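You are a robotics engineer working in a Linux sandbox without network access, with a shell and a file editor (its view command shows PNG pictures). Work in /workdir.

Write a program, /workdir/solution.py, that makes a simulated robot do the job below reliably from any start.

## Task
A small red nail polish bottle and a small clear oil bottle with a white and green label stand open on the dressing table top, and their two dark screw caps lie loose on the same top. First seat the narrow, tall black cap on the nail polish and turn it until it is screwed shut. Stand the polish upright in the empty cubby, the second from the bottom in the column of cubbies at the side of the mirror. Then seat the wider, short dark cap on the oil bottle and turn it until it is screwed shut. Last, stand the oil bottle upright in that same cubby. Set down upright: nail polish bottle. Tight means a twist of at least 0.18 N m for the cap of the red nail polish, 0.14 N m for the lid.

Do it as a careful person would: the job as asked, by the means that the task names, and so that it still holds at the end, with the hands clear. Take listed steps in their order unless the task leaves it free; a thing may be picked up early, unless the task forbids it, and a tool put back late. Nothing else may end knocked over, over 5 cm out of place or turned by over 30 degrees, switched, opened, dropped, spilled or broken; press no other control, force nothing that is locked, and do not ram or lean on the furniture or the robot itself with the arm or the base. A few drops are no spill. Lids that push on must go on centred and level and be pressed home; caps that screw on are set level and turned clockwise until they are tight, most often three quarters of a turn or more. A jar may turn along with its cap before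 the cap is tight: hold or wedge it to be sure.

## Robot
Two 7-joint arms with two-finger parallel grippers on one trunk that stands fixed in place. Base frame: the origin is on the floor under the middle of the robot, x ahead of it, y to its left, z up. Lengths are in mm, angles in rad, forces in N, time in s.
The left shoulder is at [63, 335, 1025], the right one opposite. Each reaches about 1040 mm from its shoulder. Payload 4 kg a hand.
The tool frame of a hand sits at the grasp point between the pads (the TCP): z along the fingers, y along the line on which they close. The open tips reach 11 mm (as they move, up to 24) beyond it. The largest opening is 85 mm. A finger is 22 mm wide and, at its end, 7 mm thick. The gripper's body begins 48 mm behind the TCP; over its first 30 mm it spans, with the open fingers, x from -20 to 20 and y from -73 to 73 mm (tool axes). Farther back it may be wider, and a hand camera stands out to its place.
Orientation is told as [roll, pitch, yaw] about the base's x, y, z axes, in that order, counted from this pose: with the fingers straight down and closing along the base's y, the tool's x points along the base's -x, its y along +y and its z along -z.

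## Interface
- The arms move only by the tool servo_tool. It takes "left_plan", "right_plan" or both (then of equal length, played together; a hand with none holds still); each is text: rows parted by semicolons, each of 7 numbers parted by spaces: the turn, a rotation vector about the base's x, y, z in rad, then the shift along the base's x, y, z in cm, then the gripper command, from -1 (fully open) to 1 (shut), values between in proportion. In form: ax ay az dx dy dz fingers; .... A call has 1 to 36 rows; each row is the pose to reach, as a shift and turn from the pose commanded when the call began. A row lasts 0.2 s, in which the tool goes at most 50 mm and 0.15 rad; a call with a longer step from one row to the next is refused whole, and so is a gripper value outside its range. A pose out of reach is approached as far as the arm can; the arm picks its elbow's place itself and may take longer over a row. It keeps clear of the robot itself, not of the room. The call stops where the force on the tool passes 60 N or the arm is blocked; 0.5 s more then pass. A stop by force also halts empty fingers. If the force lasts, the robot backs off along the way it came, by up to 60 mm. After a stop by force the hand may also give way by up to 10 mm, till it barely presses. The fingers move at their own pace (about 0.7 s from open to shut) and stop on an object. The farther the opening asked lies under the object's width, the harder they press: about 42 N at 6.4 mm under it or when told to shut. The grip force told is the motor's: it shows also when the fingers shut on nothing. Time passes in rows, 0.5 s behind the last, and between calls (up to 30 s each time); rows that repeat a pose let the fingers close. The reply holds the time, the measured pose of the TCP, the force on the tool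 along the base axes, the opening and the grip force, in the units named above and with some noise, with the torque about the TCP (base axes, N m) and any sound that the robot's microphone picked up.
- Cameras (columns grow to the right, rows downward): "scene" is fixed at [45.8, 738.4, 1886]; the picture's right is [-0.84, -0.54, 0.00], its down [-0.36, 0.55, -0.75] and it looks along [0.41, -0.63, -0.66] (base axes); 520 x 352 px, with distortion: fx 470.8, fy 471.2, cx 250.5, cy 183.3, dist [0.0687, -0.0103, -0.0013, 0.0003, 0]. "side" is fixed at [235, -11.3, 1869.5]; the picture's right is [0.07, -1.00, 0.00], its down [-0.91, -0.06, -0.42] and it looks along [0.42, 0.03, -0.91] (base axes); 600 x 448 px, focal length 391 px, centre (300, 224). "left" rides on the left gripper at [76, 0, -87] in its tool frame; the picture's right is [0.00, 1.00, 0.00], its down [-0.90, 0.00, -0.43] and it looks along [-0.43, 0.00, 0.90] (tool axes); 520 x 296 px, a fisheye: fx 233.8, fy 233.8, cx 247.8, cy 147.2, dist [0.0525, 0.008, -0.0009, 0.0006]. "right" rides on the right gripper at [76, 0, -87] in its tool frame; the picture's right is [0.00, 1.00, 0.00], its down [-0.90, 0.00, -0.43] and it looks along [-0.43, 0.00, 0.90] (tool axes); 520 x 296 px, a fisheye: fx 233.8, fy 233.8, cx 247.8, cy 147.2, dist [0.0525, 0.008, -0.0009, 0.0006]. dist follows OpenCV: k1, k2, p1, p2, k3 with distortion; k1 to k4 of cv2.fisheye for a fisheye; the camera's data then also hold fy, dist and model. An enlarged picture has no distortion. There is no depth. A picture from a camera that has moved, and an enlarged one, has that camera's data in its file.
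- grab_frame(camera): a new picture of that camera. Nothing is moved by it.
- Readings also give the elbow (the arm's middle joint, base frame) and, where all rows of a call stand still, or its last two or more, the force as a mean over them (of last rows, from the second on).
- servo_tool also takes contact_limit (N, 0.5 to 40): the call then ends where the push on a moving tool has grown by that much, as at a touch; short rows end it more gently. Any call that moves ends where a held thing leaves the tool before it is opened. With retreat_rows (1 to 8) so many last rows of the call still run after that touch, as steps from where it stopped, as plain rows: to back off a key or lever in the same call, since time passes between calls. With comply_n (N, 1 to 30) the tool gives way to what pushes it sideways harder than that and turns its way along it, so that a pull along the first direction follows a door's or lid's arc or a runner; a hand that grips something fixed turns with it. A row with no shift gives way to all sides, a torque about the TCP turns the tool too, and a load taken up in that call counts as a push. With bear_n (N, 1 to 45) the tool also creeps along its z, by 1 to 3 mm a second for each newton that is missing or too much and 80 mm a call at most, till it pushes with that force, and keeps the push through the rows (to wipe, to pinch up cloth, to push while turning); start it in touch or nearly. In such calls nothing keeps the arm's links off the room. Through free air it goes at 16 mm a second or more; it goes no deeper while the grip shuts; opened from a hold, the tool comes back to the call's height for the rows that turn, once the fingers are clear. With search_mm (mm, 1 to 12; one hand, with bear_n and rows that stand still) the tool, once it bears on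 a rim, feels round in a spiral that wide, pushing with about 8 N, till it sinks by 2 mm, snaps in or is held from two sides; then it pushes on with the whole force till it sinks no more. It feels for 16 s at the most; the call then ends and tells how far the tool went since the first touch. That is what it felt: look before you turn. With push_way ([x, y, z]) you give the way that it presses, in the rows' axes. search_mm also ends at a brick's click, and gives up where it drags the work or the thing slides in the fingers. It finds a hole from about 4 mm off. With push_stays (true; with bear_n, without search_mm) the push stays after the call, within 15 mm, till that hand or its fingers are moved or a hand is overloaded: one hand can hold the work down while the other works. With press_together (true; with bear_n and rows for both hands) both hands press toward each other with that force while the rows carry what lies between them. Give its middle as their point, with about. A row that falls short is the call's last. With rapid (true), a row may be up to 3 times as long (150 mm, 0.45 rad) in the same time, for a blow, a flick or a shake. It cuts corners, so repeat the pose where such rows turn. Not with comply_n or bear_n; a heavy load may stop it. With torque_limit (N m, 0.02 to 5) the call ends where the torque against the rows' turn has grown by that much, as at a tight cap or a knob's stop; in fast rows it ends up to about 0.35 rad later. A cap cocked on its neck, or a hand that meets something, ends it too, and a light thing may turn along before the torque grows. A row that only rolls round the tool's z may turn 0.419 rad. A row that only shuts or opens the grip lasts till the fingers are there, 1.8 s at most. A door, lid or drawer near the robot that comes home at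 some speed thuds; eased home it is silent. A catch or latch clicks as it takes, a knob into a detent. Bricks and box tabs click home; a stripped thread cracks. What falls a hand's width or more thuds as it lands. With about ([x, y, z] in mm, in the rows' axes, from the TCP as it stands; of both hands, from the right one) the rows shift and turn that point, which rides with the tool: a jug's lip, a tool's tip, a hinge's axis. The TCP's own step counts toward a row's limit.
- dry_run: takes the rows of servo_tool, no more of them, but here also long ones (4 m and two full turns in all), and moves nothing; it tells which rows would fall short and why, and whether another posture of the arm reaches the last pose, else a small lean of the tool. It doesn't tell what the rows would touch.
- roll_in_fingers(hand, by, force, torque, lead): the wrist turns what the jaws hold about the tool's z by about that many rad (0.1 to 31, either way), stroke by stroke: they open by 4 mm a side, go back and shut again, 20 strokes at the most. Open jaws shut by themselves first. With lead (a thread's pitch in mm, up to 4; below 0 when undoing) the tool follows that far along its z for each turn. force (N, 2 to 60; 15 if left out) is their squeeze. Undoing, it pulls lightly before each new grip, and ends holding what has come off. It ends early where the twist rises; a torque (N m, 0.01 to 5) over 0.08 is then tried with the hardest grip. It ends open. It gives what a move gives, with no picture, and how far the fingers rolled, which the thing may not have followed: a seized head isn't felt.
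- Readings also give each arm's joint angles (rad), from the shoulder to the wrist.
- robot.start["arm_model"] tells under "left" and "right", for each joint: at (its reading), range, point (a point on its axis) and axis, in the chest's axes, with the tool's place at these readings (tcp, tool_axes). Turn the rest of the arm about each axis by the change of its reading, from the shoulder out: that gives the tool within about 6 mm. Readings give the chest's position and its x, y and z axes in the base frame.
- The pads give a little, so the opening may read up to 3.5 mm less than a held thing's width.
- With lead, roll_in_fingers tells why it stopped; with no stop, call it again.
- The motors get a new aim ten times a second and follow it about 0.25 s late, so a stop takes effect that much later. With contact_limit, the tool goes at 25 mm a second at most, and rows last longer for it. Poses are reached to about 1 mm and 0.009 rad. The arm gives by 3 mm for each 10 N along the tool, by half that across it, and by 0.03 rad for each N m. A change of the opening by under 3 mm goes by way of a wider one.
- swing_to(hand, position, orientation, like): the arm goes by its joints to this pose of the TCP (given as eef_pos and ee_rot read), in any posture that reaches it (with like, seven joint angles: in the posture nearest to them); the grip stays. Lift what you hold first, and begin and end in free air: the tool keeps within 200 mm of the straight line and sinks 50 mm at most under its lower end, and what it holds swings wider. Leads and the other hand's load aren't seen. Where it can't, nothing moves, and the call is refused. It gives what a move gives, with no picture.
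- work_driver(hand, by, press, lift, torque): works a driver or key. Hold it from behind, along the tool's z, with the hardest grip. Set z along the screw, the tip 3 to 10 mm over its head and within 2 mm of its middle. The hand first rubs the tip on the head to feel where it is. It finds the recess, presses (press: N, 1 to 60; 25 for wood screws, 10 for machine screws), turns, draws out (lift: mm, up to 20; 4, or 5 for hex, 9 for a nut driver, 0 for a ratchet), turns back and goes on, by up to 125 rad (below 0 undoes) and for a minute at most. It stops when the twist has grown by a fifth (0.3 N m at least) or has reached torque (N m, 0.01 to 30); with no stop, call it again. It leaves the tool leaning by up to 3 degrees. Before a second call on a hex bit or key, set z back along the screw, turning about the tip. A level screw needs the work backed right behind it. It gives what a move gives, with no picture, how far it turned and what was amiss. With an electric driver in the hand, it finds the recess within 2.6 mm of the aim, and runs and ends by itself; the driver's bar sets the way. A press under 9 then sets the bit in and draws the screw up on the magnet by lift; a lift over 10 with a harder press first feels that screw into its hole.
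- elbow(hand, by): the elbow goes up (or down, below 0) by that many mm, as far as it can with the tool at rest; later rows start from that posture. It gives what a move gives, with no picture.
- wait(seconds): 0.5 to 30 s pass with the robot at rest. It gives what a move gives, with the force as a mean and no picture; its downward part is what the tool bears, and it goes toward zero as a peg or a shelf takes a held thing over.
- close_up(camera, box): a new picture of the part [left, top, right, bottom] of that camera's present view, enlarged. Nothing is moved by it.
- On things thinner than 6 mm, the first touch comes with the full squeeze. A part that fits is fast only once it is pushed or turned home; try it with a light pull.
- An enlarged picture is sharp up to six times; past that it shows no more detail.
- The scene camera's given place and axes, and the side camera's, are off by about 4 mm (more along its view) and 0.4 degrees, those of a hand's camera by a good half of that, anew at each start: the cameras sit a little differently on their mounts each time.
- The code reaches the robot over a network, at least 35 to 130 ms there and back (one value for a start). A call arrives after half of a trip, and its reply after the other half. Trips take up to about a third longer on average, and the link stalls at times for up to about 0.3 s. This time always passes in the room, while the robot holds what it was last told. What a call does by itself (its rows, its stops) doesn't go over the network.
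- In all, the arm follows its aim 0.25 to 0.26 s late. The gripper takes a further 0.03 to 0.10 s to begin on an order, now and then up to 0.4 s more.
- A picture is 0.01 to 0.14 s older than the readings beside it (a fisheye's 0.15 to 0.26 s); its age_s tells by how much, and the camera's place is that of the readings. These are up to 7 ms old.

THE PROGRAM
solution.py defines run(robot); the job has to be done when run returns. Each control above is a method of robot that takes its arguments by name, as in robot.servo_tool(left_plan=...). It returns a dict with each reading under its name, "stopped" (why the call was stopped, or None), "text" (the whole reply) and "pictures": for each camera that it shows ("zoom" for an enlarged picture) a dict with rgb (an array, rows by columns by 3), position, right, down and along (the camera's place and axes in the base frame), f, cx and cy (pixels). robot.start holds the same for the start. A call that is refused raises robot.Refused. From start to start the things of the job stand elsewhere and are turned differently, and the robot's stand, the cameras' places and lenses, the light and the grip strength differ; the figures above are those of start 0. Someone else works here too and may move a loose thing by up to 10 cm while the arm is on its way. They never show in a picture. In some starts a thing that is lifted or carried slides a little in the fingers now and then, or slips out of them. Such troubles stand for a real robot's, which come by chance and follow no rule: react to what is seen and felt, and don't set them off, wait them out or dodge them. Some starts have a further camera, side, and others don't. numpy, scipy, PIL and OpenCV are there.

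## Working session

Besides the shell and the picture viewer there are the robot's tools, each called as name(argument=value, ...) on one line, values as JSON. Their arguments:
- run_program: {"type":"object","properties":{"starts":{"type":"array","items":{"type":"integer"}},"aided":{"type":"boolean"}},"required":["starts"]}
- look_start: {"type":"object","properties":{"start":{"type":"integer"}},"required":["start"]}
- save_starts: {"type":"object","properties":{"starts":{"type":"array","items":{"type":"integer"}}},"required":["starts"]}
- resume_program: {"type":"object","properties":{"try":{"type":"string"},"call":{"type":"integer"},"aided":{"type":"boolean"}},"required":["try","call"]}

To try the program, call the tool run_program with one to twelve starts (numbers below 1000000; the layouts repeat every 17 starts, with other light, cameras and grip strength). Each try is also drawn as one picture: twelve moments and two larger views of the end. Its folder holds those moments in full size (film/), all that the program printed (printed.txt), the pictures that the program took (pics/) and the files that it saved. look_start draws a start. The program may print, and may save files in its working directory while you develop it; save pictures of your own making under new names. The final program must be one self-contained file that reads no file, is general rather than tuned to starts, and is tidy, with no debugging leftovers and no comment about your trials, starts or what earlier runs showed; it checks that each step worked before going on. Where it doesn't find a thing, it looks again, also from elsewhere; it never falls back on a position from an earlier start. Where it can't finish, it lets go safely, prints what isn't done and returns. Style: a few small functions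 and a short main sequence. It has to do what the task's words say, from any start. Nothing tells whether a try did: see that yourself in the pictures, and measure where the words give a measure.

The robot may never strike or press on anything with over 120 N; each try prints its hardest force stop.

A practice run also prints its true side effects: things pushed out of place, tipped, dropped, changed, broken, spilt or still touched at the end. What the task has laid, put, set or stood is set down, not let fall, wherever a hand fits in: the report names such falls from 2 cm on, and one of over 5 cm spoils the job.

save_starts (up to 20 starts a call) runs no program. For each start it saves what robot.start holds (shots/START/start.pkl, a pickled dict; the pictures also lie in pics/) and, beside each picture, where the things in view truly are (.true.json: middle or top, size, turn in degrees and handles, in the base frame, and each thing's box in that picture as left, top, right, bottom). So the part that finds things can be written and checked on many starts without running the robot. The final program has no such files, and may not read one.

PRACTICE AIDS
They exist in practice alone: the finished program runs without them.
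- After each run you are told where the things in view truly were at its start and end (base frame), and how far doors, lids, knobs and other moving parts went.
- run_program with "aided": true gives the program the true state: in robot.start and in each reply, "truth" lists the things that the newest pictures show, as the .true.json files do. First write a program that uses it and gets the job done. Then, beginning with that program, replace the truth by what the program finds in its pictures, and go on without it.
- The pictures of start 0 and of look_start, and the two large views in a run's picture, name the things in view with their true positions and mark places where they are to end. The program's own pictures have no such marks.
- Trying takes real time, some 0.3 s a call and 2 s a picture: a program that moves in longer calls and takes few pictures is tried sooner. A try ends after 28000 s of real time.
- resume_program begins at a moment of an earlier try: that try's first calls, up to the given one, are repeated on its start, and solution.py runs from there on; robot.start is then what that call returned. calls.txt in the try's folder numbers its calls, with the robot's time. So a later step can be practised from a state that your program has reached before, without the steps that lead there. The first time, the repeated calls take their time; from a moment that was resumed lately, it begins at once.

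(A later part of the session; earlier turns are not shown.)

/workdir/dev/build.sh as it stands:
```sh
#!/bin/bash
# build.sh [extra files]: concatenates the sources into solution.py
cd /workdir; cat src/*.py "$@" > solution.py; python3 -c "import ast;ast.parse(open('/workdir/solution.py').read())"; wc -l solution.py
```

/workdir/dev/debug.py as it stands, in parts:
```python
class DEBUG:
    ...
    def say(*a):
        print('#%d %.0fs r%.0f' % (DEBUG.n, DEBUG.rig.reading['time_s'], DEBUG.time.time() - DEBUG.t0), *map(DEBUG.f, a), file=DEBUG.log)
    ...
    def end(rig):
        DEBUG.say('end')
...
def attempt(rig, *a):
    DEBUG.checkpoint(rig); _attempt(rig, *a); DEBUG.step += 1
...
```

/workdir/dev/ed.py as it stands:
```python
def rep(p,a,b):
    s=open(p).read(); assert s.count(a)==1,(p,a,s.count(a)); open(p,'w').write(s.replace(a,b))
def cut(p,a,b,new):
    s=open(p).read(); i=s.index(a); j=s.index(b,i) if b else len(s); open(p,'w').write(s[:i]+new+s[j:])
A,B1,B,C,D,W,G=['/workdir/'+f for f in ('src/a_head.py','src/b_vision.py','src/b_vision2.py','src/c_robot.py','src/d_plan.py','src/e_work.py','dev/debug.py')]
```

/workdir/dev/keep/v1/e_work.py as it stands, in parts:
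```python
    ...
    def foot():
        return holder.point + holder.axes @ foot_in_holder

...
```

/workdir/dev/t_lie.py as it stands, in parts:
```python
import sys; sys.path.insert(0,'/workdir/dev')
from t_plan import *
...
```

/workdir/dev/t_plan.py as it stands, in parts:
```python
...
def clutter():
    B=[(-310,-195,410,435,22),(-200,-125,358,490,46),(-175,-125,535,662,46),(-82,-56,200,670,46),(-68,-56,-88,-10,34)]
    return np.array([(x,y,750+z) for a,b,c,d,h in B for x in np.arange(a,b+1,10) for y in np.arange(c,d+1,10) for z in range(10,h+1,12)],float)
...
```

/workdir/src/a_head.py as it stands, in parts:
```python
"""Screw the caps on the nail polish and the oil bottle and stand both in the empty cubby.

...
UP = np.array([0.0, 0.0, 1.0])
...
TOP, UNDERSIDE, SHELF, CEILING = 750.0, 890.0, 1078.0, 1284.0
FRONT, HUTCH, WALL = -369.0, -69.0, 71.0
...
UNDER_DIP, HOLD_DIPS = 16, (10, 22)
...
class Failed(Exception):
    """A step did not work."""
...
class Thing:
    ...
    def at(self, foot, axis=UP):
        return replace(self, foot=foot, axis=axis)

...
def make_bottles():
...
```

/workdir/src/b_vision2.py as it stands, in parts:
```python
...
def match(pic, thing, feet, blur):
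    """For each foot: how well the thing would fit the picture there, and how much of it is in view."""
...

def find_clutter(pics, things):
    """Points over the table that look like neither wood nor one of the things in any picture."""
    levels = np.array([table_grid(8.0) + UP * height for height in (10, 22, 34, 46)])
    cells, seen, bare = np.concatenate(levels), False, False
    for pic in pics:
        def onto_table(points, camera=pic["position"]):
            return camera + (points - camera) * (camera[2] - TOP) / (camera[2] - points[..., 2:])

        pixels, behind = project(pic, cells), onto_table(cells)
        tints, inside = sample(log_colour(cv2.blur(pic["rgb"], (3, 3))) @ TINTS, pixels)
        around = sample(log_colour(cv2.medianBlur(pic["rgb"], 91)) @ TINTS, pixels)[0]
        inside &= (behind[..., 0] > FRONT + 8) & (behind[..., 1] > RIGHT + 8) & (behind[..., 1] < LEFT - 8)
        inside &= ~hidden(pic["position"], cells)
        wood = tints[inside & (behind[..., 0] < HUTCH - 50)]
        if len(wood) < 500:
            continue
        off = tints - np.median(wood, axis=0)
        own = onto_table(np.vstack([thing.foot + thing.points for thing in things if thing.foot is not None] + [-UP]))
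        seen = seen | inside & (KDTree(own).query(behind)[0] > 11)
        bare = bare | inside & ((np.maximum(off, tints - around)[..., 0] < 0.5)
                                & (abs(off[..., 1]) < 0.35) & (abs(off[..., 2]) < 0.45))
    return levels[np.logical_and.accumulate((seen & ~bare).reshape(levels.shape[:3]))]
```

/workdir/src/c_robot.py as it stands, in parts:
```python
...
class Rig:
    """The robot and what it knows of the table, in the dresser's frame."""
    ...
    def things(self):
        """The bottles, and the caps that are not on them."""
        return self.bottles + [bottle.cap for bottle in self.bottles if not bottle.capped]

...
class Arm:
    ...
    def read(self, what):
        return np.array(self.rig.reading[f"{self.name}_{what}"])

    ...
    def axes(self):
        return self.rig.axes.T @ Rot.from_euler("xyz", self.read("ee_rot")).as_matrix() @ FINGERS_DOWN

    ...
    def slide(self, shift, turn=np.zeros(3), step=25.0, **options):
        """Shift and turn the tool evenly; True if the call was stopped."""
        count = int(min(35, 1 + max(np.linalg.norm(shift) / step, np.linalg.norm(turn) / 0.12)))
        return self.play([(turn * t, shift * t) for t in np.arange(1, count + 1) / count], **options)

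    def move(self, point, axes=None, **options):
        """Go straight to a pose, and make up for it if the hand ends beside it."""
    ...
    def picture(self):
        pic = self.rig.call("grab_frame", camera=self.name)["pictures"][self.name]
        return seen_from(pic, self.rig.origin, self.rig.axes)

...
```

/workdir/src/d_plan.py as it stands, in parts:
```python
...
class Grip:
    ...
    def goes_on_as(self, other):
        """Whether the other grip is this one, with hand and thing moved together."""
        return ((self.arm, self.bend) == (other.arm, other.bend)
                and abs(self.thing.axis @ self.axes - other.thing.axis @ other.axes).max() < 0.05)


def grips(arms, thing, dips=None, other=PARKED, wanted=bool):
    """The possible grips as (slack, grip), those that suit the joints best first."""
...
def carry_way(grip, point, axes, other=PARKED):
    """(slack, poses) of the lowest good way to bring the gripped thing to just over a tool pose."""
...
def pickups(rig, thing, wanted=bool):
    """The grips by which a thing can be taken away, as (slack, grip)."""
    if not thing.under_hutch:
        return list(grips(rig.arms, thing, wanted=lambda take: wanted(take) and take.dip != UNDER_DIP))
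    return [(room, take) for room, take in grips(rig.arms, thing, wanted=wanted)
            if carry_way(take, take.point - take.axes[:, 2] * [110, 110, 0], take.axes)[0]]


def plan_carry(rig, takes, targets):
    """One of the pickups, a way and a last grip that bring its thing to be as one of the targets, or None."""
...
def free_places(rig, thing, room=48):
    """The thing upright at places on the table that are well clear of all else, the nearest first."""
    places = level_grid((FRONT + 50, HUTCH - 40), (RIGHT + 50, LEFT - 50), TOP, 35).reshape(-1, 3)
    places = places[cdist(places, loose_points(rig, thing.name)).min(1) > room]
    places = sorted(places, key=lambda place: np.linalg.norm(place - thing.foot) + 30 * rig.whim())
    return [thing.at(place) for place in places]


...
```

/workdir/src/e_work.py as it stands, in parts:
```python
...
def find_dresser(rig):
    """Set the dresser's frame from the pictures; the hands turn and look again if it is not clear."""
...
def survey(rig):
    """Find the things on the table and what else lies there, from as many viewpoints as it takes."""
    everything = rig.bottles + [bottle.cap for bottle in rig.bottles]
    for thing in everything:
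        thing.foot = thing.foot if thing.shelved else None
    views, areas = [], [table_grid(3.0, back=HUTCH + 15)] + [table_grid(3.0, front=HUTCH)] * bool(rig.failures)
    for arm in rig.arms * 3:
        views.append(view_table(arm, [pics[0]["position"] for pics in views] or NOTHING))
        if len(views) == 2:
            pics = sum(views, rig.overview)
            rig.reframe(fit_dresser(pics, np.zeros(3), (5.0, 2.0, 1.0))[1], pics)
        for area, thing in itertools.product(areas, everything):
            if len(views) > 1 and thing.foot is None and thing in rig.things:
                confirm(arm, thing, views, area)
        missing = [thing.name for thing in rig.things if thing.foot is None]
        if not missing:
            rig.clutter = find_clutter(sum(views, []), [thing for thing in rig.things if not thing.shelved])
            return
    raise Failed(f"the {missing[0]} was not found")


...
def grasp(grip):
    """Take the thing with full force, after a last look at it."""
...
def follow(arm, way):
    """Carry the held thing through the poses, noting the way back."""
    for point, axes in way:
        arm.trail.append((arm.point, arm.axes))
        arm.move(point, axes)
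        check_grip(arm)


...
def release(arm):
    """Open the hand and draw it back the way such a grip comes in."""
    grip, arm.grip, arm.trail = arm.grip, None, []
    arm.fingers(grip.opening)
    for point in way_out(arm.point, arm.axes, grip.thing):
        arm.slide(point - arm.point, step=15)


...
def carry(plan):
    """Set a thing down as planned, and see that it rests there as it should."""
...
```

```bash
cd /workdir && sed -n 25,40p runs/033_start1027/log.txt | cut -c1-160; grep -A1 "^#5[0-9] servo\|^#6[0-2] servo" runs/033_start1027/full.txt | grep -o "^#[0-9]* servo_tool.\{0,90\}\|left_ft_force: [^|]*\|right_ft_force: [^|]*\|_gripper_width: [^|]*" | paste -s | sed 's/#/\n#/g' | cut -c1-250;  cat /tmp/a.txt | paste - - | sed 's/nail polish //; s/, \[-299.*\]\]//' | cut -c1-110
```

```text
#43 215s r221 likely nail polish [12.0, 103.0, 750.0] 0.533
#45 230s r241 look12 left nail polish 0.822 [11.5, 101.3, 750.0] moved [-0.5, -1.7]  REC
#45 230s r270 carry nail polish <left [ 12. 101.] h5 d16 b-1> <left [-179.  -68.] h30 d16 b-1>
#51 271s r320 look13 left nail polish 0.892 [7.1, 102.9, 750.0] moved [-4.4, 1.6]  
#52 273s r322    off left [1.42, -1.22, -1.27]
#55 275s r325 look14 left nail polish 0.878 [7.5, 102.5, 750.0] moved [0.4, -0.4]  
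#60 290s r351 touch False 5.525 24.2
#61 293s r356 touch True 0.725 24.2
#66 298s r365 look15 left nail polish 0.838 [-177.3, -67.5, 750.0] moved [1.7, 0.5]  REC
#66 298s r368 carry tall cap <left [-298.  245.] h0 d25 b-1> <left [-249.  107.] h45 d25 b-1>
#72 315s r383 look16 left tall cap 0.767 [-298.6, 243.4, 750.0] moved [-0.4, -1.6]  
#75 318s r387 look17 left tall cap 0.793 [-298.6, 243.4, 750.0] moved [0.0, 0.0]  
#76 320s r389    off left [-0.83, 1.74, 0.95]
#80 326s r402    off left [-0.18, 0.41, 2.55]
#83 336s r416 touch False 5.448 17.6
#84 339s r421 touch True -0.352 17.6

#52 servo_tool {'left_plan': '-0.0033 0.0008 -0.0016 3.1158 -2.3537 -7.0627 -0.0118 x4'} 	left_ft_force: [-0.1, 0.0, 0.0] 	_gripper_width: 43.6 	right_ft_force: [-0.1, -0.5, 0.2] 	_gripper_width: 85.2 	
#53 servo_tool {'left_plan': '0.0052 -0.0037 -0.0010 -0.0142 0.1863 0.1273 -0.0118'} 	left_ft_force: [-0.3, 0.0, 0.0] 	_gripper_width: 43.6 	right_ft_force: [0.0, 0.0, 0.4] 	_gripper_width: 85.2 	
#56 servo_tool {'left_plan': '-0.0022 0.0012 -0.0017 4.1077 -3.6335 -1.6325 -0.0118 x6', 'contact_limit'	left_ft_force: [0.1, 0.9, 0.4] 	_gripper_width: 43.6 	right_ft_force: [0.5, 0.1, -0.7] 	_gripper_width: 85.2 	
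#57 servo_tool {'left_plan': '0.0000 0.0000 0.0000 0.0000 0.0000 0.0000 1.0000 x2'} 	left_ft_force: [-1.0, -0.8, -0.1] 	_gripper_width: 24.6 	right_ft_force: [-0.1, -0.2, -0.5] 	_gripper_width: 85.2 	
#58 servo_tool {'left_plan': '-0.0005 0.0036 0.0073 -8.0067 6.6397 2.9475 1.0000 x5'} 	left_ft_force: [-0.9, 0.8, -0.4] 	_gripper_width: 24.6 	right_ft_force: [0.1, 0.3, 0.5] 	_gripper_width: 85.2 	
#59 servo_tool {'left_plan': '-0.0037 0.0002 0.4347 -17.5782 -6.4030 0.0375 1.0000 x8'} 	left_ft_force: [0.8, 1.3, -0.2] 	_gripper_width: 24.2 	right_ft_force: [-0.7, 0.4, 1.1] 	_gripper_width: 85.2 	
#60 servo_tool {'left_plan': '0.0000 0.0000 0.0000 0.0000 0.0000 -2.4000 1.0000 x35', 'contact_limit': 2	left_ft_force: [-0.4, 0.0, -1.1] 	_gripper_width: 24.2 	right_ft_force: [0.6, -0.5, -0.1] 	_gripper_width: 85.2 	
#61 servo_tool {'left_plan': '0.0000 0.0000 0.0000 0.0000 0.0000 -1.3525 1.0000 x20', 'contact_limit': 2	left_ft_force: [-0.3, 0.1, 1.4] 	_gripper_width: 24.2 	right_ft_force: [0.0, 0.6, -0.1] 	_gripper_width: 85.2 	
#62 servo_tool {'left_plan': '0.0000 0.0000 0.0000 0.0000 0.0000 0.0000 -0.0118 x2'} 	left_ft_force: [-0.2, 0.2, 0.5] 	_gripper_width: 42.8 	right_ft_force: [-0.5, -0.1, -0.5] 	_gripper_width: 85.2 
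case 5 L2 [[-56, 55]	     nail l[-56  55]h10d16b-1>l[-319   72]h-30d16b-1 lift30 s1.0 t39
case 6 L7 [[-52, 62]	     nail l[-52  62]h5d25b-1>l[-249  -68]h30d25b-1 lift30 s1.0 t31
case 7 L4 [[-78, 175]	     nail r[-78 175]h55d16b-1>r[-319  177]h60d16b-1 lift30 s1.0 t34
case 8 L2 [[-64, 48]	     nail l[-64  48]h10d25b-1>l[-284  -68]h30d25b-1 lift30 s1.0 t37
case 9 L7 [[-74, 184]	     nail r[-74 184]h55d16b-1>r[-319   72]h30d16b-1 lift30 s1.0 t65
case 10 L2 [[-40, 22]	     FAILED no carry t3
case 11 L7 [[-32, 89]	     nail l[-32  89]h10d16b-1>l[-179  -68]h30d16b-1 lift30 s1.0 | tall r[-299  241]h105d
case 12 L2 [[-73, 17]	     nail r[-73  17]h-15d16b1>r[-284  -68]h0d16b1 lift30 s0.9 t32
case 13 L4 [[-69, 179]	     nail r[-69 179]h55d16b-1>r[-319  177]h60d16b-1 lift30 s1.0 t75
case 14 L7 [[-39, 162]	     nail l[-39 162]h20d16b-1>l[-179  -68]h30d16b-1 lift30 s1.0 | tall r[-299  241]h105
case 15 L4 [[-79, 180]	     nail r[-79 180]h55d16b-1>r[-319  177]h60d16b-1 lift30 s1.0 t41
case 16 L2 [[-46, 54]	     nail l[-46  54]h-5d25b-1>l[-284  -68]h30d25b-1 lift30 s1.0 t37
case 17 L2 [[-70, 39]	     nail l[-70  39]h0d25b-1>l[-249  -68]h30d25b-1 lift30 s1.0 t29
case 18 L4 [[-66, 174]	     nail r[-66 174]h50d16b-1>r[-319  177]h60d16b-1 lift30 s1.0 t26
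case 19 L2 [[-73, 26]	     nail r[-73  26]h-15d16b-1>r[-249  -68]h15d16b-1 lift30 s1.0 t30
case 32 L4 [[-78, 178]	     nail r[-78 178]h55d16b-1>r[-319  177]h60d16b-1 lift30 s1.0 t39
case 33 L4 [[-79, 170]	     nail r[-79 170]h55d16b-1>r[-319  177]h60d16b-1 lift30 s1.0 t33
case 34 L7 [[-47, 144]	     nail l[-47 144]h15d16b-1>l[-179  -68]h30d16b-1 lift30 s1.0 | tall r[-299  241]h105
case 35 L7 [[-43, 117]	     nail l[-43 117]h15d16b-1>l[-179  -68]h30d16b-1 lift30 s1.0 | tall r[-299  241]h105
case 36 L7 [[-49, 143]	     nail l[-49 143]h15d16b-1>l[-179  -68]h30d16b-1 lift30 s1.0 | tall r[-299  241]h105
case 37 L7 [[-39, 76]	     nail l[-39  76]h10d25b-1>l[-249  -68]h30d25b-1 lift30 s1.0 t29
case 38 L7 [[-2, 76]	     nail r[-2 76]h0d16b-1>r[-249  -68]h15d16b-1 lift30 s0.9 t25
case 39 L4 [[-64, 173]	     nail r[-64 173]h50d16b-1>r[-319  177]h60d16b-1 lift30 s1.0 t31
```

View /workdir/runs/033_start1027/film.png

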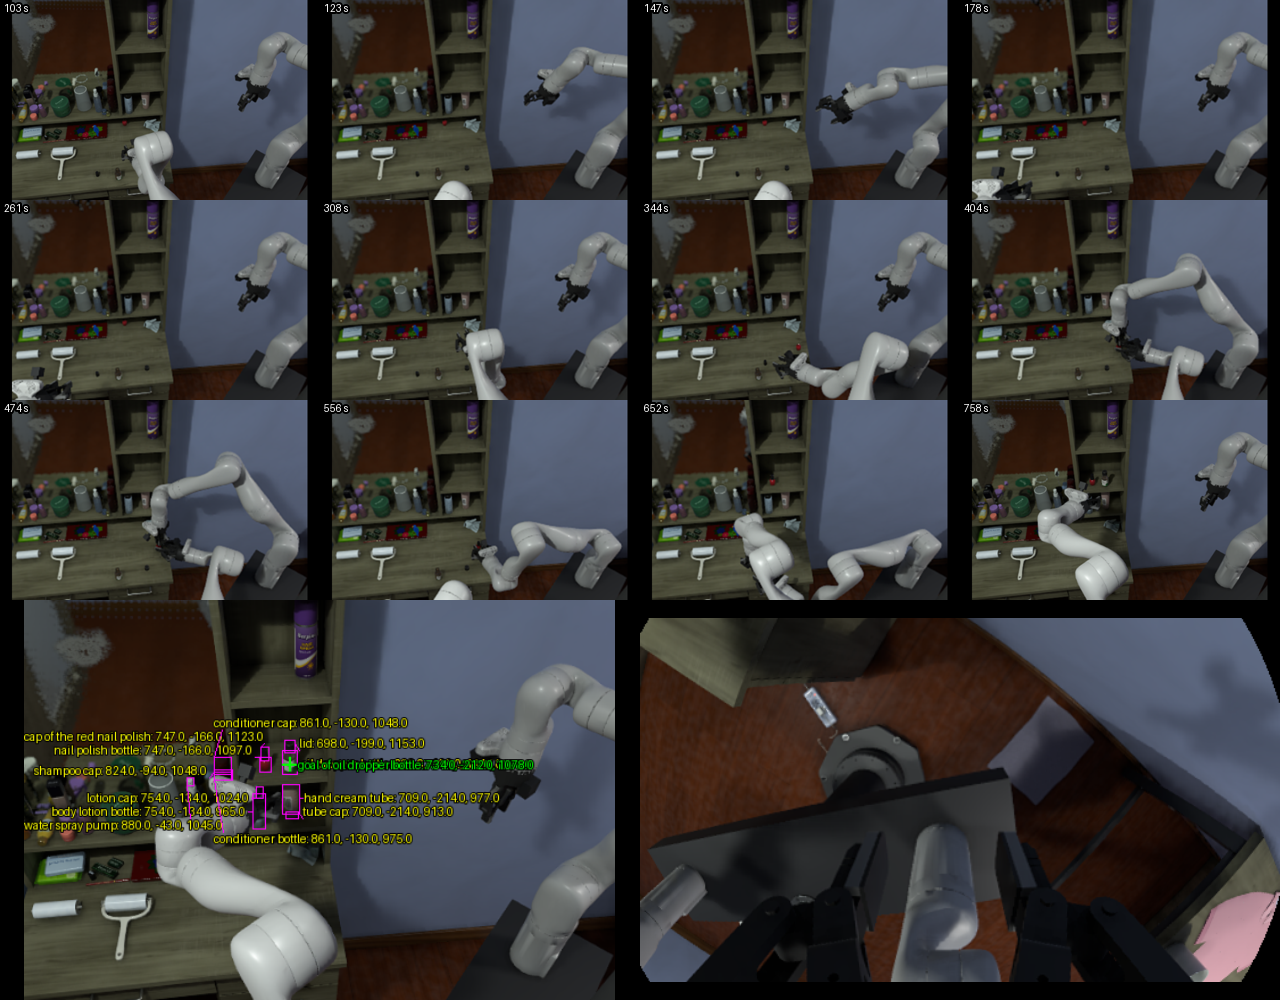

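```bash
cd /workdir && cat > /tmp/e.py <<'EOF'
import sys; sys.path.insert(0,'/workdir/dev')
from ed import *
rep(B,'''def find_clutter(pics, things):
    """Points over the table that look like neither wood nor one of the things in any picture."""''','''def find_clutter(pics, things, border):
    """Points over the table that look like wood in no picture, and lie farther than 'border' from the things."""''')
rep(B,'query(behind)[0] > 11)','query(behind)[0] > border)')
rep(W,'''            rig.clutter = find_clutter(sum(views, []), [thing for thing in rig.things if not thing.shelved])
''','''            border = max(11, 4 + 7 * rig.failures)  # in the end the fingers may brush what is right beside a thing
            rig.clutter = find_clutter(sum(views, []), [thing for thing in rig.things if not thing.shelved], border)
''')
EOF
python3 /tmp/e.py; cat > dev/x_under.py <<'EOF'


def fetch_out(rig, bottle):
    if bottle.foot[0] > HUTCH - 16:
        carry(plan_carry(rig, pickups(rig, bottle), [p for p in free_places(rig, bottle, 60) if p.foot[0] < -170][:12:2]))


def run(robot):
    polish, oil = make_bottles(); rig = Rig(robot, [polish, oil]); find_dresser(rig)
    attempt(rig, fetch_out, polish)
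    R = np.random.default_rng(int(abs(rig.origin[0]) * 100))
    def hide(rig, polish):
        for _ in range(60):
            y = R.choice([R.uniform(15, 35), R.uniform(35, 165), R.uniform(165, 180)])
            target = polish.at(np.array([R.uniform(-65, 5), y, TOP]))
            clutter, rig.clutter = rig.clutter, rig.clutter[rig.clutter[:, 0] < -100]
            puts = [g for r, g in grips(rig.arms, target, [UNDER_DIP], wanted=lambda g: abs(g.heading) < 25) if r > .8]
            rig.clutter = clutter
            for room, take in grips(rig.arms, polish, [UNDER_DIP]) if puts else []:
                for put in puts:
                    rise = put.axes[:, 2] / put.axes[2, 2]
                    if room > .8 and take.goes_on_as(put) and carry_way(take, put.point + rise * 30 - UP * 30, put.axes)[0] > .8:
                        DEBUG.say('HIDE', take, put)
                        grasp(take); follow(take.arm, carry_way(take, put.point + rise * 30 - UP * 30, put.axes)[1])
                        take.arm.move(put.point + rise * 3 - UP * 0, step=10, contact_limit=10); take.arm.slide(-UP * 3.5, step=0.7, contact_limit=2)
                        polish.foot = put.foot; release(take.arm); return
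    for k in range(2):
        try:
            attempt(rig, hide, polish)
            polish.foot = None; once = [1]
            def step(rig, polish):
                if once and once.pop(): raise Failed('harness')
                fetch_out(rig, polish)
            polish.foot = np.array([-100., 0, TOP]); attempt(rig, step, polish); DEBUG.say('FETCHED', polish.foot)
        except Failed as why:
            print('gave up', why); break
    DEBUG.end(rig)
EOF
dev/build.sh dev/debug.py dev/x_under.py; mkdir -p dev/keep/v7; cp src/*.py dev/keep/v7/
```

```text
1411 solution.py
```

run_program(starts=[172,174,177,189,191,194], aided=true)

```text
start 172: the program ran to its end; ended at 610 s after 250 calls; force stops 0; side effects: none; picture: runs/034_start172/film.png
truly, at the start (base frame, mm): nail polish bottle middle [641.0, -122.0, 769.0], turned 147.0 degrees; second hutch cubby top [734.0, -212.0, 1078.0], turned -135.0 degrees; oil dropper bottle middle [745.0, 6.0, 790.0], turned 164.0 degrees; hair spray can middle [707.0, -269.0, 1377.0], turned -135.0 degrees; lid middle [707.0, -269.0, 1444.0], turned -135.0 degrees
truly, at the end (base frame, mm): nail polish bottle middle [655.0, -34.0, 769.0], turned 43.0 degrees; second hutch cubby top [734.0, -212.0, 1078.0], turned -135.0 degrees; oil dropper bottle middle [745.0, 6.0, 790.0], turned 164.0 degrees; lid middle [530.0, -7.0, 759.0], turned -135.0 degrees; cap of the red nail polish middle [693.0, 170.0, 764.0], turned -135.0 degrees; upper dressing table drawer middle [622.0, -35.0, 644.0], slid to 0.0 (shut 0.0, open 265.0); miniature perfume bottle middle [817.0, -47.0, 916.0], turned -135.0 degrees; perfume cap middle [817.0, -47.0, 928.0], turned -135.0 degrees; body lotion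 bottle middle [754.0, -134.0, 965.0], turned -95.0 degrees; eye gel pot middle [843.0, -46.0, 916.0], turned -135.0 degrees; blue lid middle [843.0, -46.0, 925.0], turned -135.0 degrees; shampoo bottle middle [824.0, -94.0, 975.0], turned -75.0 degrees; lotion cap middle [754.0, -134.0, 1024.0], turned -95.0 degrees; tube cap middle [709.0, -214.0, 913.0], turned -115.0 degrees; hand cream tube middle [709.0, -214.0, 977.0], turned -115.0 degrees; water spray bottle middle [880.0, -43.0, 970.0], turned -135.0 degrees
truly, parts that move: water spray pump slides from 0 (shut) to 5 (open) mm: -0 at the start, -0 to -0 on the way, -0 at the end; upper dressing table drawer slides from 0 (shut) to 265 (open) mm: 0 at the start, 0 to 0 on the way, 0 at the end; lower dressing table drawer slides from 0 (shut) to 265 (open) mm: 0 at the start, 0 to 0 on the way, 0 at the end; white roller drum turns from 0 (shut) to 360 (open) degrees: -1.6 at the start, -1.6 to -1.6 on the way, -1.6 at the end; hair pin case lid turns from 0 (shut) to 115 (open) degrees: -0 at the start, -0 to -0 on the way, -0 at the end
Trying again: harness.
Trying again: the left hand does not hold the nail polish.
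Trying again: harness.

start 174: the program ran to its end; ended at 548 s after 229 calls; force stops 0; side effects: none; picture: runs/034_start174/film.png
truly, at the start (base frame, mm): nail polish bottle middle [816.0, 57.0, 769.0], turned -131.0 degrees; second hutch cubby top [734.0, -212.0, 1078.0], turned -135.0 degrees; oil dropper bottle middle [574.0, -141.0, 790.0], turned -148.0 degrees; hair spray can middle [707.0, -269.0, 1377.0], turned -135.0 degrees; lid middle [707.0, -269.0, 1444.0], turned -135.0 degrees
truly, at the end (base frame, mm): nail polish bottle middle [729.0, 40.0, 769.0], turned 149.0 degrees; second hutch cubby top [734.0, -212.0, 1078.0], turned -135.0 degrees; oil dropper bottle middle [574.0, -141.0, 790.0], turned -148.0 degrees; cap of the red nail polish middle [693.0, 170.0, 764.0], turned -135.0 degrees; lid middle [530.0, -7.0, 759.0], turned -135.0 degrees; miniature perfume bottle middle [817.0, -47.0, 916.0], turned -135.0 degrees; perfume cap middle [817.0, -47.0, 928.0], turned -135.0 degrees; upper dressing table drawer middle [622.0, -35.0, 644.0], slid to 0.0 (shut 0.0, open 265.0); eye gel pot middle [843.0, -46.0, 916.0], turned -135.0 degrees; blue lid middle [843.0, -46.0, 925.0], turned -135.0 degrees; body lotion bottle middle [754.0, -134.0, 965.0], turned -95.0 degrees; shampoo bottle middle [824.0, -94.0, 975.0], turned -75.0 degrees; white lint roller middle [866.0, 244.0, 764.0], turned -137.0 degrees; water spray bottle middle [880.0, -43.0, 970.0], turned -135.0 degrees; lotion cap middle [754.0, -134.0, 1024.0], turned -95.0 degrees; white roller drum middle [917.0, 190.0, 770.0], turned to -1.6 degrees (shut 0.0, open 360.0)
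truly, parts that move: water spray pump slides from 0 (shut) to 5 (open) mm: -0 at the start, -0 to -0 on the way, -0 at the end; hair pin case lid turns from 0 (shut) to 115 (open) degrees: -0 at the start, -0 to -0 on the way, -0 at the end; upper dressing table drawer slides from 0 (shut) to 265 (open) mm: 0 at the start, 0 to 0 on the way, 0 at the end; white roller drum turns from 0 (shut) to 360 (open) degrees: -1.6 at the start, -1.6 to -1.6 on the way, -1.6 at the end
Trying again: harness.
Trying again: the nail polish is not where it was expected.
Trying again: harness.

start 177: the program ran to its end; ended at 472 s after 208 calls; force stops 0; side effects: none; picture: runs/034_start177/film.png
truly, at the start (base frame, mm): nail polish bottle middle [738.0, -76.0, 769.0], turned 168.0 degrees; second hutch cubby top [734.0, -212.0, 1078.0], turned -135.0 degrees; oil dropper bottle middle [604.0, 116.0, 790.0], turned -20.0 degrees; hair spray can middle [707.0, -269.0, 1377.0], turned -135.0 degrees; lid middle [707.0, -269.0, 1444.0], turned -135.0 degrees
truly, at the end (base frame, mm): nail polish bottle middle [659.0, -34.0, 769.0], turned 178.0 degrees; second hutch cubby top [734.0, -212.0, 1078.0], turned -135.0 degrees; oil dropper bottle middle [604.0, 116.0, 790.0], turned -20.0 degrees; lid middle [530.0, -7.0, 759.0], turned -135.0 degrees; tube cap middle [709.0, -214.0, 913.0], turned -115.0 degrees; body lotion bottle middle [754.0, -134.0, 965.0], turned -95.0 degrees; upper dressing table drawer middle [622.0, -35.0, 644.0], slid to 0.0 (shut 0.0, open 265.0); used tissue middle [686.0, -232.0, 765.0], its own corners [[663.0, -286.0, 757.0], [726.0, -258.0, 750.0], [694.0, -207.0, 750.0], [634.0, -210.0, 750.0]],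 46% lying open; hand cream tube middle [709.0, -214.0, 977.0], turned -115.0 degrees; miniature perfume bottle middle [817.0, -47.0, 916.0], turned -135.0 degrees; lotion cap middle [754.0, -134.0, 1024.0], turned -95.0 degrees; perfume cap middle [817.0, -47.0, 928.0], turned -135.0 degrees; shampoo bottle middle [824.0, -94.0, 975.0], turned -75.0 degrees; cap of the red nail polish middle [693.0, 170.0, 764.0], turned -135.0 degrees; eye gel pot middle [843.0, -46.0, 916.0], turned -135.0 degrees; blue lid middle [843.0, -46.0, 925.0], turned -135.0 degrees
truly, parts that move: water spray pump slides from 0 (shut) to 5 (open) mm: -0 at the start, -0 to -0 on the way, -0 at the end; upper dressing table drawer slides from 0 (shut) to 265 (open) mm: 0 at the start, 0 to 0 on the way, 0 at the end; hair pin case lid turns from 0 (shut) to 115 (open) degrees: -0 at the start, -0 to -0 on the way, -0 at the end; white roller drum turns from 0 (shut) to 360 (open) degrees: -1.6 at the start, -1.6 to -1.6 on the way, -1.6 at the end; scent pump slides from 0 (shut) to 2 (open) mm: -0 at the start, -0 to -0 on the way, -0 at the end; lower dressing table drawer slides from 0 (shut) to 265 (open) mm: 0 at the start, 0 to 0 on the way, 0 at the end
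Trying again: the nail polish is not where it was expected.
Trying again: harness.
Trying again: the left hand was stopped: stopped in row 1 (left hand): the held thing left the tool; the commanded pose is now the measured one.
Trying again: harness.

start 189: the program ran to its end; ended at 320 s after 142 calls; force stops 0; side effects: none; picture: runs/034_start189/film.png
truly, at the start (base frame, mm): nail polish bottle middle [641.0, -122.0, 769.0], turned 147.0 degrees; second hutch cubby top [734.0, -212.0, 1078.0], turned -135.0 degrees; oil dropper bottle middle [745.0, 7.0, 790.0], turned 164.0 degrees; hair spray can middle [707.0, -269.0, 1377.0], turned -135.0 degrees; lid middle [707.0, -269.0, 1444.0], turned -135.0 degrees
truly, at the end (base frame, mm): nail polish bottle middle [604.0, -83.0, 769.0], turned 90.0 degrees; second hutch cubby top [734.0, -212.0, 1078.0], turned -135.0 degrees; oil dropper bottle middle [745.0, 7.0, 790.0], turned 164.0 degrees; lid middle [530.0, -7.0, 759.0], turned -135.0 degrees; upper dressing table drawer middle [622.0, -35.0, 644.0], slid to 0.0 (shut 0.0, open 265.0); tube cap middle [709.0, -213.0, 913.0], turned -115.0 degrees; used tissue middle [686.0, -232.0, 765.0], its own corners [[663.0, -286.0, 757.0], [726.0, -258.0, 750.0], [695.0, -207.0, 750.0], [634.0, -210.0, 750.0]], 46% lying open; hand cream tube middle [709.0, -213.0, 977.0], turned -115.0 degrees; body lotion bottle middle [754.0, -134.0, 965.0], turned -95.0 degrees; cap of the red nail polish middle [693.0, 170.0, 764.0], turned -135.0 degrees; lotion cap middle [754.0, -134.0, 1024.0], turned -95.0 degrees; miniature perfume bottle middle [817.0, -47.0, 916.0], turned -135.0 degrees; perfume cap middle [817.0, -47.0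, 928.0], turned -135.0 degrees; shampoo bottle middle [824.0, -94.0, 975.0], turned -75.0 degrees; eye gel pot middle [843.0, -46.0, 916.0], turned -135.0 degrees; blue lid middle [843.0, -46.0, 925.0], turned -135.0 degrees
truly, parts that move: water spray pump slides from 0 (shut) to 5 (open) mm: -0 at the start, -0 to -0 on the way, -0 at the end; upper dressing table drawer slides from 0 (shut) to 265 (open) mm: 0 at the start, 0 to 0 on the way, 0 at the end; lower dressing table drawer slides from 0 (shut) to 265 (open) mm: 0 at the start, 0 to 0 on the way, 0 at the end; white roller drum turns from 0 (shut) to 360 (open) degrees: -1.6 at the start, -1.6 to -1.6 on the way, -1.6 at the end; wide dressing table drawer slides from 0 (shut) to 265 (open) mm: 0 at the start, 0 to 0 on the way, 0 at the end; bare refill drum turns from 0 (shut) to 360 (open) degrees: 0 at the start, 0 to 0 on the way, 0 at the end; hair pin case lid turns from 0 (shut) to 115 (open) degrees: -0 at the start, -0 to -0 on the way, -0 at the end
Trying again: harness.
Trying again: harness.

start 191: the program ran to its end; ended at 330 s after 154 calls; force stops 0; side effects: none; picture: runs/034_start191/film.png
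truly, at the start (base frame, mm): nail polish bottle middle [816.0, 57.0, 769.0], turned -131.0 degrees; second hutch cubby top [734.0, -212.0, 1078.0], turned -135.0 degrees; oil dropper bottle middle [574.0, -141.0, 790.0], turned -148.0 degrees; hair spray can middle [707.0, -269.0, 1377.0], turned -135.0 degrees; lid middle [707.0, -269.0, 1444.0], turned -135.0 degrees
truly, at the end (base frame, mm): nail polish bottle middle [628.0, -52.0, 769.0], turned 148.0 degrees; second hutch cubby top [734.0, -212.0, 1078.0], turned -135.0 degrees; oil dropper bottle middle [574.0, -141.0, 790.0], turned -148.0 degrees; lid middle [530.0, -7.0, 759.0], turned -135.0 degrees; cap of the red nail polish middle [693.0, 170.0, 764.0], turned -135.0 degrees; miniature perfume bottle middle [817.0, -47.0, 916.0], turned -135.0 degrees; perfume cap middle [817.0, -47.0, 928.0], turned -135.0 degrees; upper dressing table drawer middle [622.0, -35.0, 644.0], slid to 0.0 (shut 0.0, open 265.0); eye gel pot middle [843.0, -46.0, 916.0], turned -135.0 degrees; blue lid middle [843.0, -46.0, 925.0], turned -135.0 degrees; body lotion bottle middle [754.0, -134.0, 965.0], turned -95.0 degrees; shampoo bottle middle [824.0, -94.0, 975.0], turned -75.0 degrees; lotion cap middle [754.0, -134.0, 1024.0], turned -95.0 degrees; tube cap middle [709.0, -214.0, 913.0], turned -115.0 degrees; water spray bottle middle [880.0, -43.0, 970.0], turned -135.0 degrees; hand cream tube middle [709.0, -214.0, 977.0], turned -115.0 degrees
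truly, parts that move: white roller drum turns from 0 (shut) to 360 (open) degrees: -1.6 at the start, -1.6 to -1.6 on the way, -1.6 at the end; water spray pump slides from 0 (shut) to 5 (open) mm: -0 at the start, -0 to -0 on the way, -0 at the end; hair pin case lid turns from 0 (shut) to 115 (open) degrees: -0 at the start, -0 to -0 on the way, -0 at the end; upper dressing table drawer slides from 0 (shut) to 265 (open) mm: 0 at the start, 0 to 0 on the way, 0 at the end; wide dressing table drawer slides from 0 (shut) to 265 (open) mm: 0 at the start, 0 to 0 on the way, 0 at the end; lower dressing table drawer slides from 0 (shut) to 265 (open) mm: 0 at the start, 0 to 0 on the way, 0 at the end
Trying again: harness.
Trying again: harness.

start 194: the program ran to its end; ended at 468 s after 212 calls; force stops 0; side effects: none; picture: runs/034_start194/film.png
truly, at the start (base frame, mm): nail polish bottle middle [738.0, -76.0, 769.0], turned 168.0 degrees; second hutch cubby top [734.0, -212.0, 1078.0], turned -135.0 degrees; oil dropper bottle middle [604.0, 116.0, 790.0], turned -20.0 degrees; hair spray can middle [707.0, -269.0, 1377.0], turned -135.0 degrees; lid middle [707.0, -269.0, 1444.0], turned -135.0 degrees
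truly, at the end (base frame, mm): nail polish bottle middle [680.0, -11.0, 769.0], turned 172.0 degrees; second hutch cubby top [734.0, -212.0, 1078.0], turned -135.0 degrees; oil dropper bottle middle [604.0, 116.0, 790.0], turned -20.0 degrees; lid middle [530.0, -7.0, 759.0], turned -135.0 degrees; body lotion bottle middle [754.0, -134.0, 965.0], turned -95.0 degrees; tube cap middle [709.0, -214.0, 913.0], turned -115.0 degrees; upper dressing table drawer middle [622.0, -35.0, 644.0], slid to 0.0 (shut 0.0, open 265.0); miniature perfume bottle middle [817.0, -47.0, 916.0], turned -135.0 degrees; hand cream tube middle [709.0, -214.0, 977.0], turned -115.0 degrees; used tissue middle [686.0, -232.0, 765.0], its own corners [[663.0, -286.0, 757.0], [726.0, -258.0, 750.0], [694.0, -207.0, 750.0], [634.0, -210.0, 750.0]], 46% lying open; perfume cap middle [817.0, -47.0, 928.0], turned -135.0 degrees; cap of the red nail polish middle [693.0, 170.0, 764.0], turned -135.0 degrees; lotion cap middle [754.0, -134.0, 1024.0], turned -95.0 degrees; eye gel pot middle [843.0, -46.0, 916.0], turned -135.0 degrees; blue lid middle [843.0, -46.0, 925.0], turned -135.0 degrees; shampoo bottle middle [824.0, -94.0, 975.0], turned -75.0 degrees
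truly, parts that move: white roller drum turns from 0 (shut) to 360 (open) degrees: -1.6 at the start, -1.6 to -1.6 on the way, -1.6 at the end; upper dressing table drawer slides from 0 (shut) to 265 (open) mm: 0 at the start, 0 to 0 on the way, 0 at the end; hair pin case lid turns from 0 (shut) to 115 (open) degrees: -0 at the start, -0 to -0 on the way, -0 at the end; water spray pump slides from 0 (shut) to 5 (open) mm: -0 at the start, -0 to -0 on the way, -0 at the end; wide dressing table drawer slides from 0 (shut) to 265 (open) mm: 0 at the start, 0 to 0 on the way, 0 at the end
Trying again: harness.
Trying again: no way was found to bring the things to where they are needed.
Trying again: the right hand was stopped: stopped in row 5 (right hand): the held thing left the tool; the commanded pose is now the measured one.
Trying again: harness.
```

```bash
cd /workdir && for s in 172 174 177 189 191 194; do echo == $s; grep "HIDE\|FETCHED\|FAILED\| carry \|axis" runs/034_start$s/log.txt | grep -v "harness" | grep -v "polish 0.[0-4]" | cut -c1-200; done
```

```text
== 172
#21 50s r85 HIDE <left [-129.   -1.] h30 d16 b-1> <left [-38.  17.] h5 d16 b-1>
#78 194s r333 carry nail polish <left [-48.  19.] h15 d16 b-1> <left [-179.   37.] h45 d16 b-1>
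#98 237s r392 FETCHED [-179.9, 37.9, 750.0]
#98 237s r393 HIDE <left [-180.   38.] h45 d16 b-1> <left [-60.  34.] h10 d16 b-1>
#108 253s r409 FAILED the left hand does not hold the nail polish ['hide', 'follow', 'check_grip']
#125 306s r496 look21 right nail polish 0.783 [-272.3, -31.8, 750.0] moved [1.7, 0.2] err [-0.38, -2.51] 762.000 96 axis [-0.71, -0.71, 0.0]  REC
#131 321s r865 carry nail polish <right [-272.  -32.] h-45 d65 b1 ends> <right [-284.  -68.] h30 d100 b1 ends>
#136 358s r894 look25 right nail polish 0.870 [-271.9, -29.4, 750.0] moved [0.4, 2.4] err [0.02, -0.11] 762.000 96 axis [-0.74, -0.67, 0.0]  
#139 362s r899 look26 right nail polish 0.878 [-271.1, -29.4, 750.0] moved [0.8, 0.0] err [0.82, -0.11] 762.000 96 axis [-0.74, -0.67, 0.0]  
#151 388s r931 look27 right nail polish 0.803 [-287.2, -68.9, 750.0] moved [-3.2, -0.9] err [0.3, 1.4] 762.000 96 axis [0.5, -0.87, 0.0]  REC
#151 388s r931 carry nail polish <left [-287.  -69.] h-60 d115 b1> <left [-284.  -68.] h90 d25 b1>
#160 406s r947 look28 left nail polish 0.791 [-285.6, -71.7, 750.0] moved [1.6, -2.8] err [1.9, -1.4] 762.000 96 axis [0.45, -0.89, 0.0]  
#163 410s r951 look29 left nail polish 0.748 [-285.2, -73.3, 750.0] moved [0.4, -1.6] err [2.3, -3.0] 762.000 96 axis [0.41, -0.91, 0.0]  
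#175 439s r987 HIDE <right [-286.  -65.] h0 d16 b-1> <right [-2. 32.] h15 d16 b-1>
#229 557s r1121 carry nail polish <left [-14.  27.] h-15 d16 b-1> <left [-179.   72.] h-15 d16 b-1>
#250 610s r1171 FETCHED [-178.1, 72.9, 750.0]
== 174
#21 49s r75 HIDE <right [-131.  254.] h60 d16 b-1> <right [-15. 169.] h20 d16 b-1>
#85 217s r363 carry nail polish <right [-20. 162.] h35 d16 b-1> <right [-179.  177.] h75 d16 b-1>
#98 244s r387 FAILED the nail polish is not where it was expected ['step', 'fetch_out', 'carry', 'grasp', 'look']
#123 300s r473 carry nail polish <right [-80. 168.] h50 d25 b-1> <right [-179.  177.] h60 d25 b-1>
#145 346s r525 FETCHED [-180.7, 180.9, 750.0]
#145 346s r525 HIDE <right [-181.  181.] h45 d16 b-1> <right [-24. 170.] h20 d16 b-1>
#209 504s r766 carry nail polish <left [-31. 170.] h40 d16 b-1> <left [-179.  177.] h15 d16 b-1>
#229 547s r814 FETCHED [-178.1, 176.0, 750.0]
== 177
#21 50s r85 HIDE <left [-93. 100.] h45 d16 b-1> <left [  4. 168.] h-10 d16 b-1>
#33 75s r102 FAILED the nail polish is not where it was expected ['hide', 'grasp', 'look']
#61 131s r189 HIDE <left [-38. 148.] h35 d16 b-1> <left [-49. 102.] h5 d16 b-1>
#100 222s r308 carry nail polish <left [-56. 105.] h20 d25 b-1> <left [-179.  142.] h45 d25 b-1>
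#116 259s r342 FAILED the left hand was stopped: stopped in row 1 (left hand): the held thing left the tool; the commanded pose is now the measured one ['step', 'fetch_out', 'carry', 'follow', 'move']
#138 332s r481 FETCHED [-147.8, 137.3, 750.0]
#138 332s r481 HIDE <right [-148.  137.] h60 d16 b-1> <right [-40. 112.] h20 d16 b-1>
#185 425s r603 carry nail polish <left [-53. 111.] h15 d25 b-1> <left [-179.   72.] h60 d25 b-1>
#208 472s r655 FETCHED [-177.7, 69.6, 750.0]
== 189
#21 49s r76 HIDE <left [-130.   -1.] h30 d16 b-1> <left [-55.  32.] h10 d16 b-1>
#60 135s r186 carry nail polish <left [-66.  27.] h20 d16 b-1> <left [-179.   37.] h-15 d16 b-1>
#82 190s r229 FETCHED [-177.7, 33.4, 750.0]
#82 190s r229 HIDE <left [-178.   33.] h45 d16 b-1> <left [-37.  31.] h10 d16 b-1>
#120 267s r332 carry nail polish <left [-52.  26.] h-5 d16 b-1> <left [-179.    2.] h30 d16 b-1>
#142 320s r398 FETCHED [-176.9, -0.4, 750.0]
== 191
#22 50s r75 HIDE <left [-130.  257.] h30 d16 b-1> <left [ 3. 91.] h10 d16 b-1>
#69 151s r212 carry nail polish <left [-10.  87.] h10 d16 b-1> <left [-179.   72.] h-30 d16 b-1>
#90 203s r261 FETCHED [-176.2, 72.6, 750.0]
#90 203s r262 HIDE <left [-176.   73.] h-15 d16 b-1> <left [-33.  19.] h-10 d16 b-1>
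#132 282s r383 carry nail polish <left [-37.  16.] h-15 d16 b-1> <left [-179.   37.] h-45 d16 b-1>
#154 330s r438 FETCHED [-176.2, 36.8, 750.0]
== 194
#22 50s r83 HIDE <left [-90.  98.] h15 d16 b-1> <left [-47. 175.] h20 d16 b-1>
#63 135s r192 FAILED no way was found to bring the things to where they are needed ['step', 'fetch_out', 'carry']
#83 183s r269 carry nail polish <right [-57. 171.] h40 d16 b-1> <right [-179.  177.] h75 d16 b-1>
#107 231s r321 FETCHED [-176.2, 175.7, 750.0]
#107 231s r321 HIDE <right [-176.  176.] h90 d16 b-1> <right [-47.  82.] h20 d16 b-1>
#118 248s r338 FAILED the right hand was stopped: stopped in row 5 (right hand): the held thing left the tool; the commanded pose is now the measured one ['hide', 'follow', 'move']
#143 332s r487 HIDE <right [-176.  146.] h90 d16 b-1> <right [-44. 114.] h10 d16 b-1>
#188 421s r606 carry nail polish <left [-51. 117.] h15 d25 b-1> <left [-179.  107.] h60 d25 b-1>
#211 468s r656 FETCHED [-180.3, 108.3, 750.0]
```

```bash
cd /workdir && cat > dev/tr.py <<'EOF'
import sys,re
run,a,b=sys.argv[1],int(sys.argv[2]),int(sys.argv[3]); h=sys.argv[4]
L=open(f'/workdir/runs/{run}/full.txt').read().split('\n')
for i,l in enumerate(L):
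    m=re.match(r'#(\d+) (\w+) (.*)',l)
    if m and a<=int(m[1])<=b and m[2] not in('wait','close_up'):
        r=L[i+1]; g=lambda k:(re.search(k+r': ([^|]*)',r) or [0,''])[1].strip()
        print(m[1],m[2][:5],m[3][14:75],'|',g('time_s'),g(h+'_eef_pos'),g(h+'_ft_force'),g(h+'_gripper_width'),g(h+'_grasp_force'),re.findall(r'(?:stopped|sound|heard)[^|]{0,60}',r))
EOF
python3 dev/tr.py 034_start172 104 109 left; grep "^#10[0-8]" runs/034_start172/log.txt | cut -c1-150; python3 dev/tr.py 034_start194 113 119 right;  grep "^#11[0-8]" runs/034_start194/log.txt | cut -c1-150; for s in 172 174 177 189 191 194; do grep -A1 "1.0000 x2'" runs/034_start$s/full.txt | grep -o "_gripper_width: 2[0-9.]*" | cut -d' ' -f2 | tr '\n' ' '; echo; done
```

```text
106 servo '-0.0011 0.0005 -0.0008 5.3214 0.0868 -1.6025 -0.0118 x6', 'c | 249.5 [614.0, -58.5, 780.2] [0.3, -0.3, -1.0] 43.6 0.1 []
107 servo '0.0000 0.0000 0.0000 0.0000 0.0000 0.0000 1.0000 x2'}  | 251.0 [613.9, -58.5, 780.4] [-0.8, 0.5, 0.9] 24.3 28.1 []
108 servo '-0.0014 0.0005 0.0002 -10.4808 -0.0463 3.0275 1.0000 x5'}  | 252.7 [508.8, -58.9, 810.4] [0.0, 0.6, -0.8] 0.0 22.8 []
109 servo '0.0000 0.0000 0.0000 0.0000 0.0000 0.0000 -0.0118 x2'}  | 254.1 [509.1, -58.9, 810.1] [0.3, 0.1, 0.3] 43.6 0.0 []
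#102 244s r399 look19 left nail polish 0.845 [-179.9, 37.5, 750.0] moved [0.0, -0.4] err [0.76, 1.79] 769.000 0  
#105 246s r402 look20 left nail polish 0.851 [-179.9, 37.5, 750.0] moved [0.0, 0.0] err [0.76, 1.79] 769.000 0  
#108 253s r409 FAILED the left hand does not hold the nail polish ['hide', 'follow', 'check_grip']
115 servo  '-0.0017 -0.0010 -0.0021 3.6867 3.8283 -1.7225 -0.0118 x6',  | 243.8 [718.5, 24.3, 777.9] [0.8, 0.3, -1.2] 43.9 0.0 []
116 servo  '0.0075 -0.0003 0.0060 0.0667 -0.0017 0.2775 -0.0118', 'cont | 244.6 [719.2, 23.9, 781.7] [0.1, 0.5, 0.5] 43.9 0.0 []
117 servo  '0.0000 0.0000 0.0000 0.0000 0.0000 0.0000 1.0000 x2'}  | 245.9 [719.2, 23.7, 781.3] [0.1, -0.1, 0.3] 24.7 24.3 []
118 servo  '-0.0006 -0.0014 -0.0011 -7.3651 -7.3755 2.9375 1.0000 x5'}  | 247.9 [646.6, -49.2, 809.3] [0.9, 0.3, -0.8] 0.0 19.1 ['stopped in row 5 (right hand): the held thing left the tool; the co']
119 servo  '0.0000 0.0000 0.0000 0.0000 0.0000 0.0000 -0.0118 x2'}  | 249.4 [646.5, -49.3, 809.3] [-0.2, -0.3, 0.4] 42.7 0.0 []
#111 238s r328 look17 right nail polish 0.865 [-176.6, 175.7, 750.0] moved [-0.4, 0.0] err [1.24, 0.62] 769.000 0  
#114 241s r332 look18 right nail polish 0.828 [-176.6, 176.1, 750.0] moved [0.0, 0.4] err [1.24, 1.02] 769.000 0  
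#115 244s r334    off right [-0.49, -0.46, -2.77]
#118 248s r338    stopped: stopped in row 5 (right hand): the held thing left the tool; the commanded pose is now the measured one
#118 248s r338 FAILED the right hand was stopped: stopped in row 5 (right hand): the held thing left the tool; the commanded pose is now the measured 
25.1 24.6 24.3 26.1 26.1 23.5 24.1 
23.6 25.6 25.6 23.7 23.7 
24.2 26.2 26.2 24.9 26.4 26.4 
25.0 24.0 25.0 24.0 
24.2 23.8 24.9 24.7 
24.7 23.5 24.7 24.5 25.7 25.7 
```

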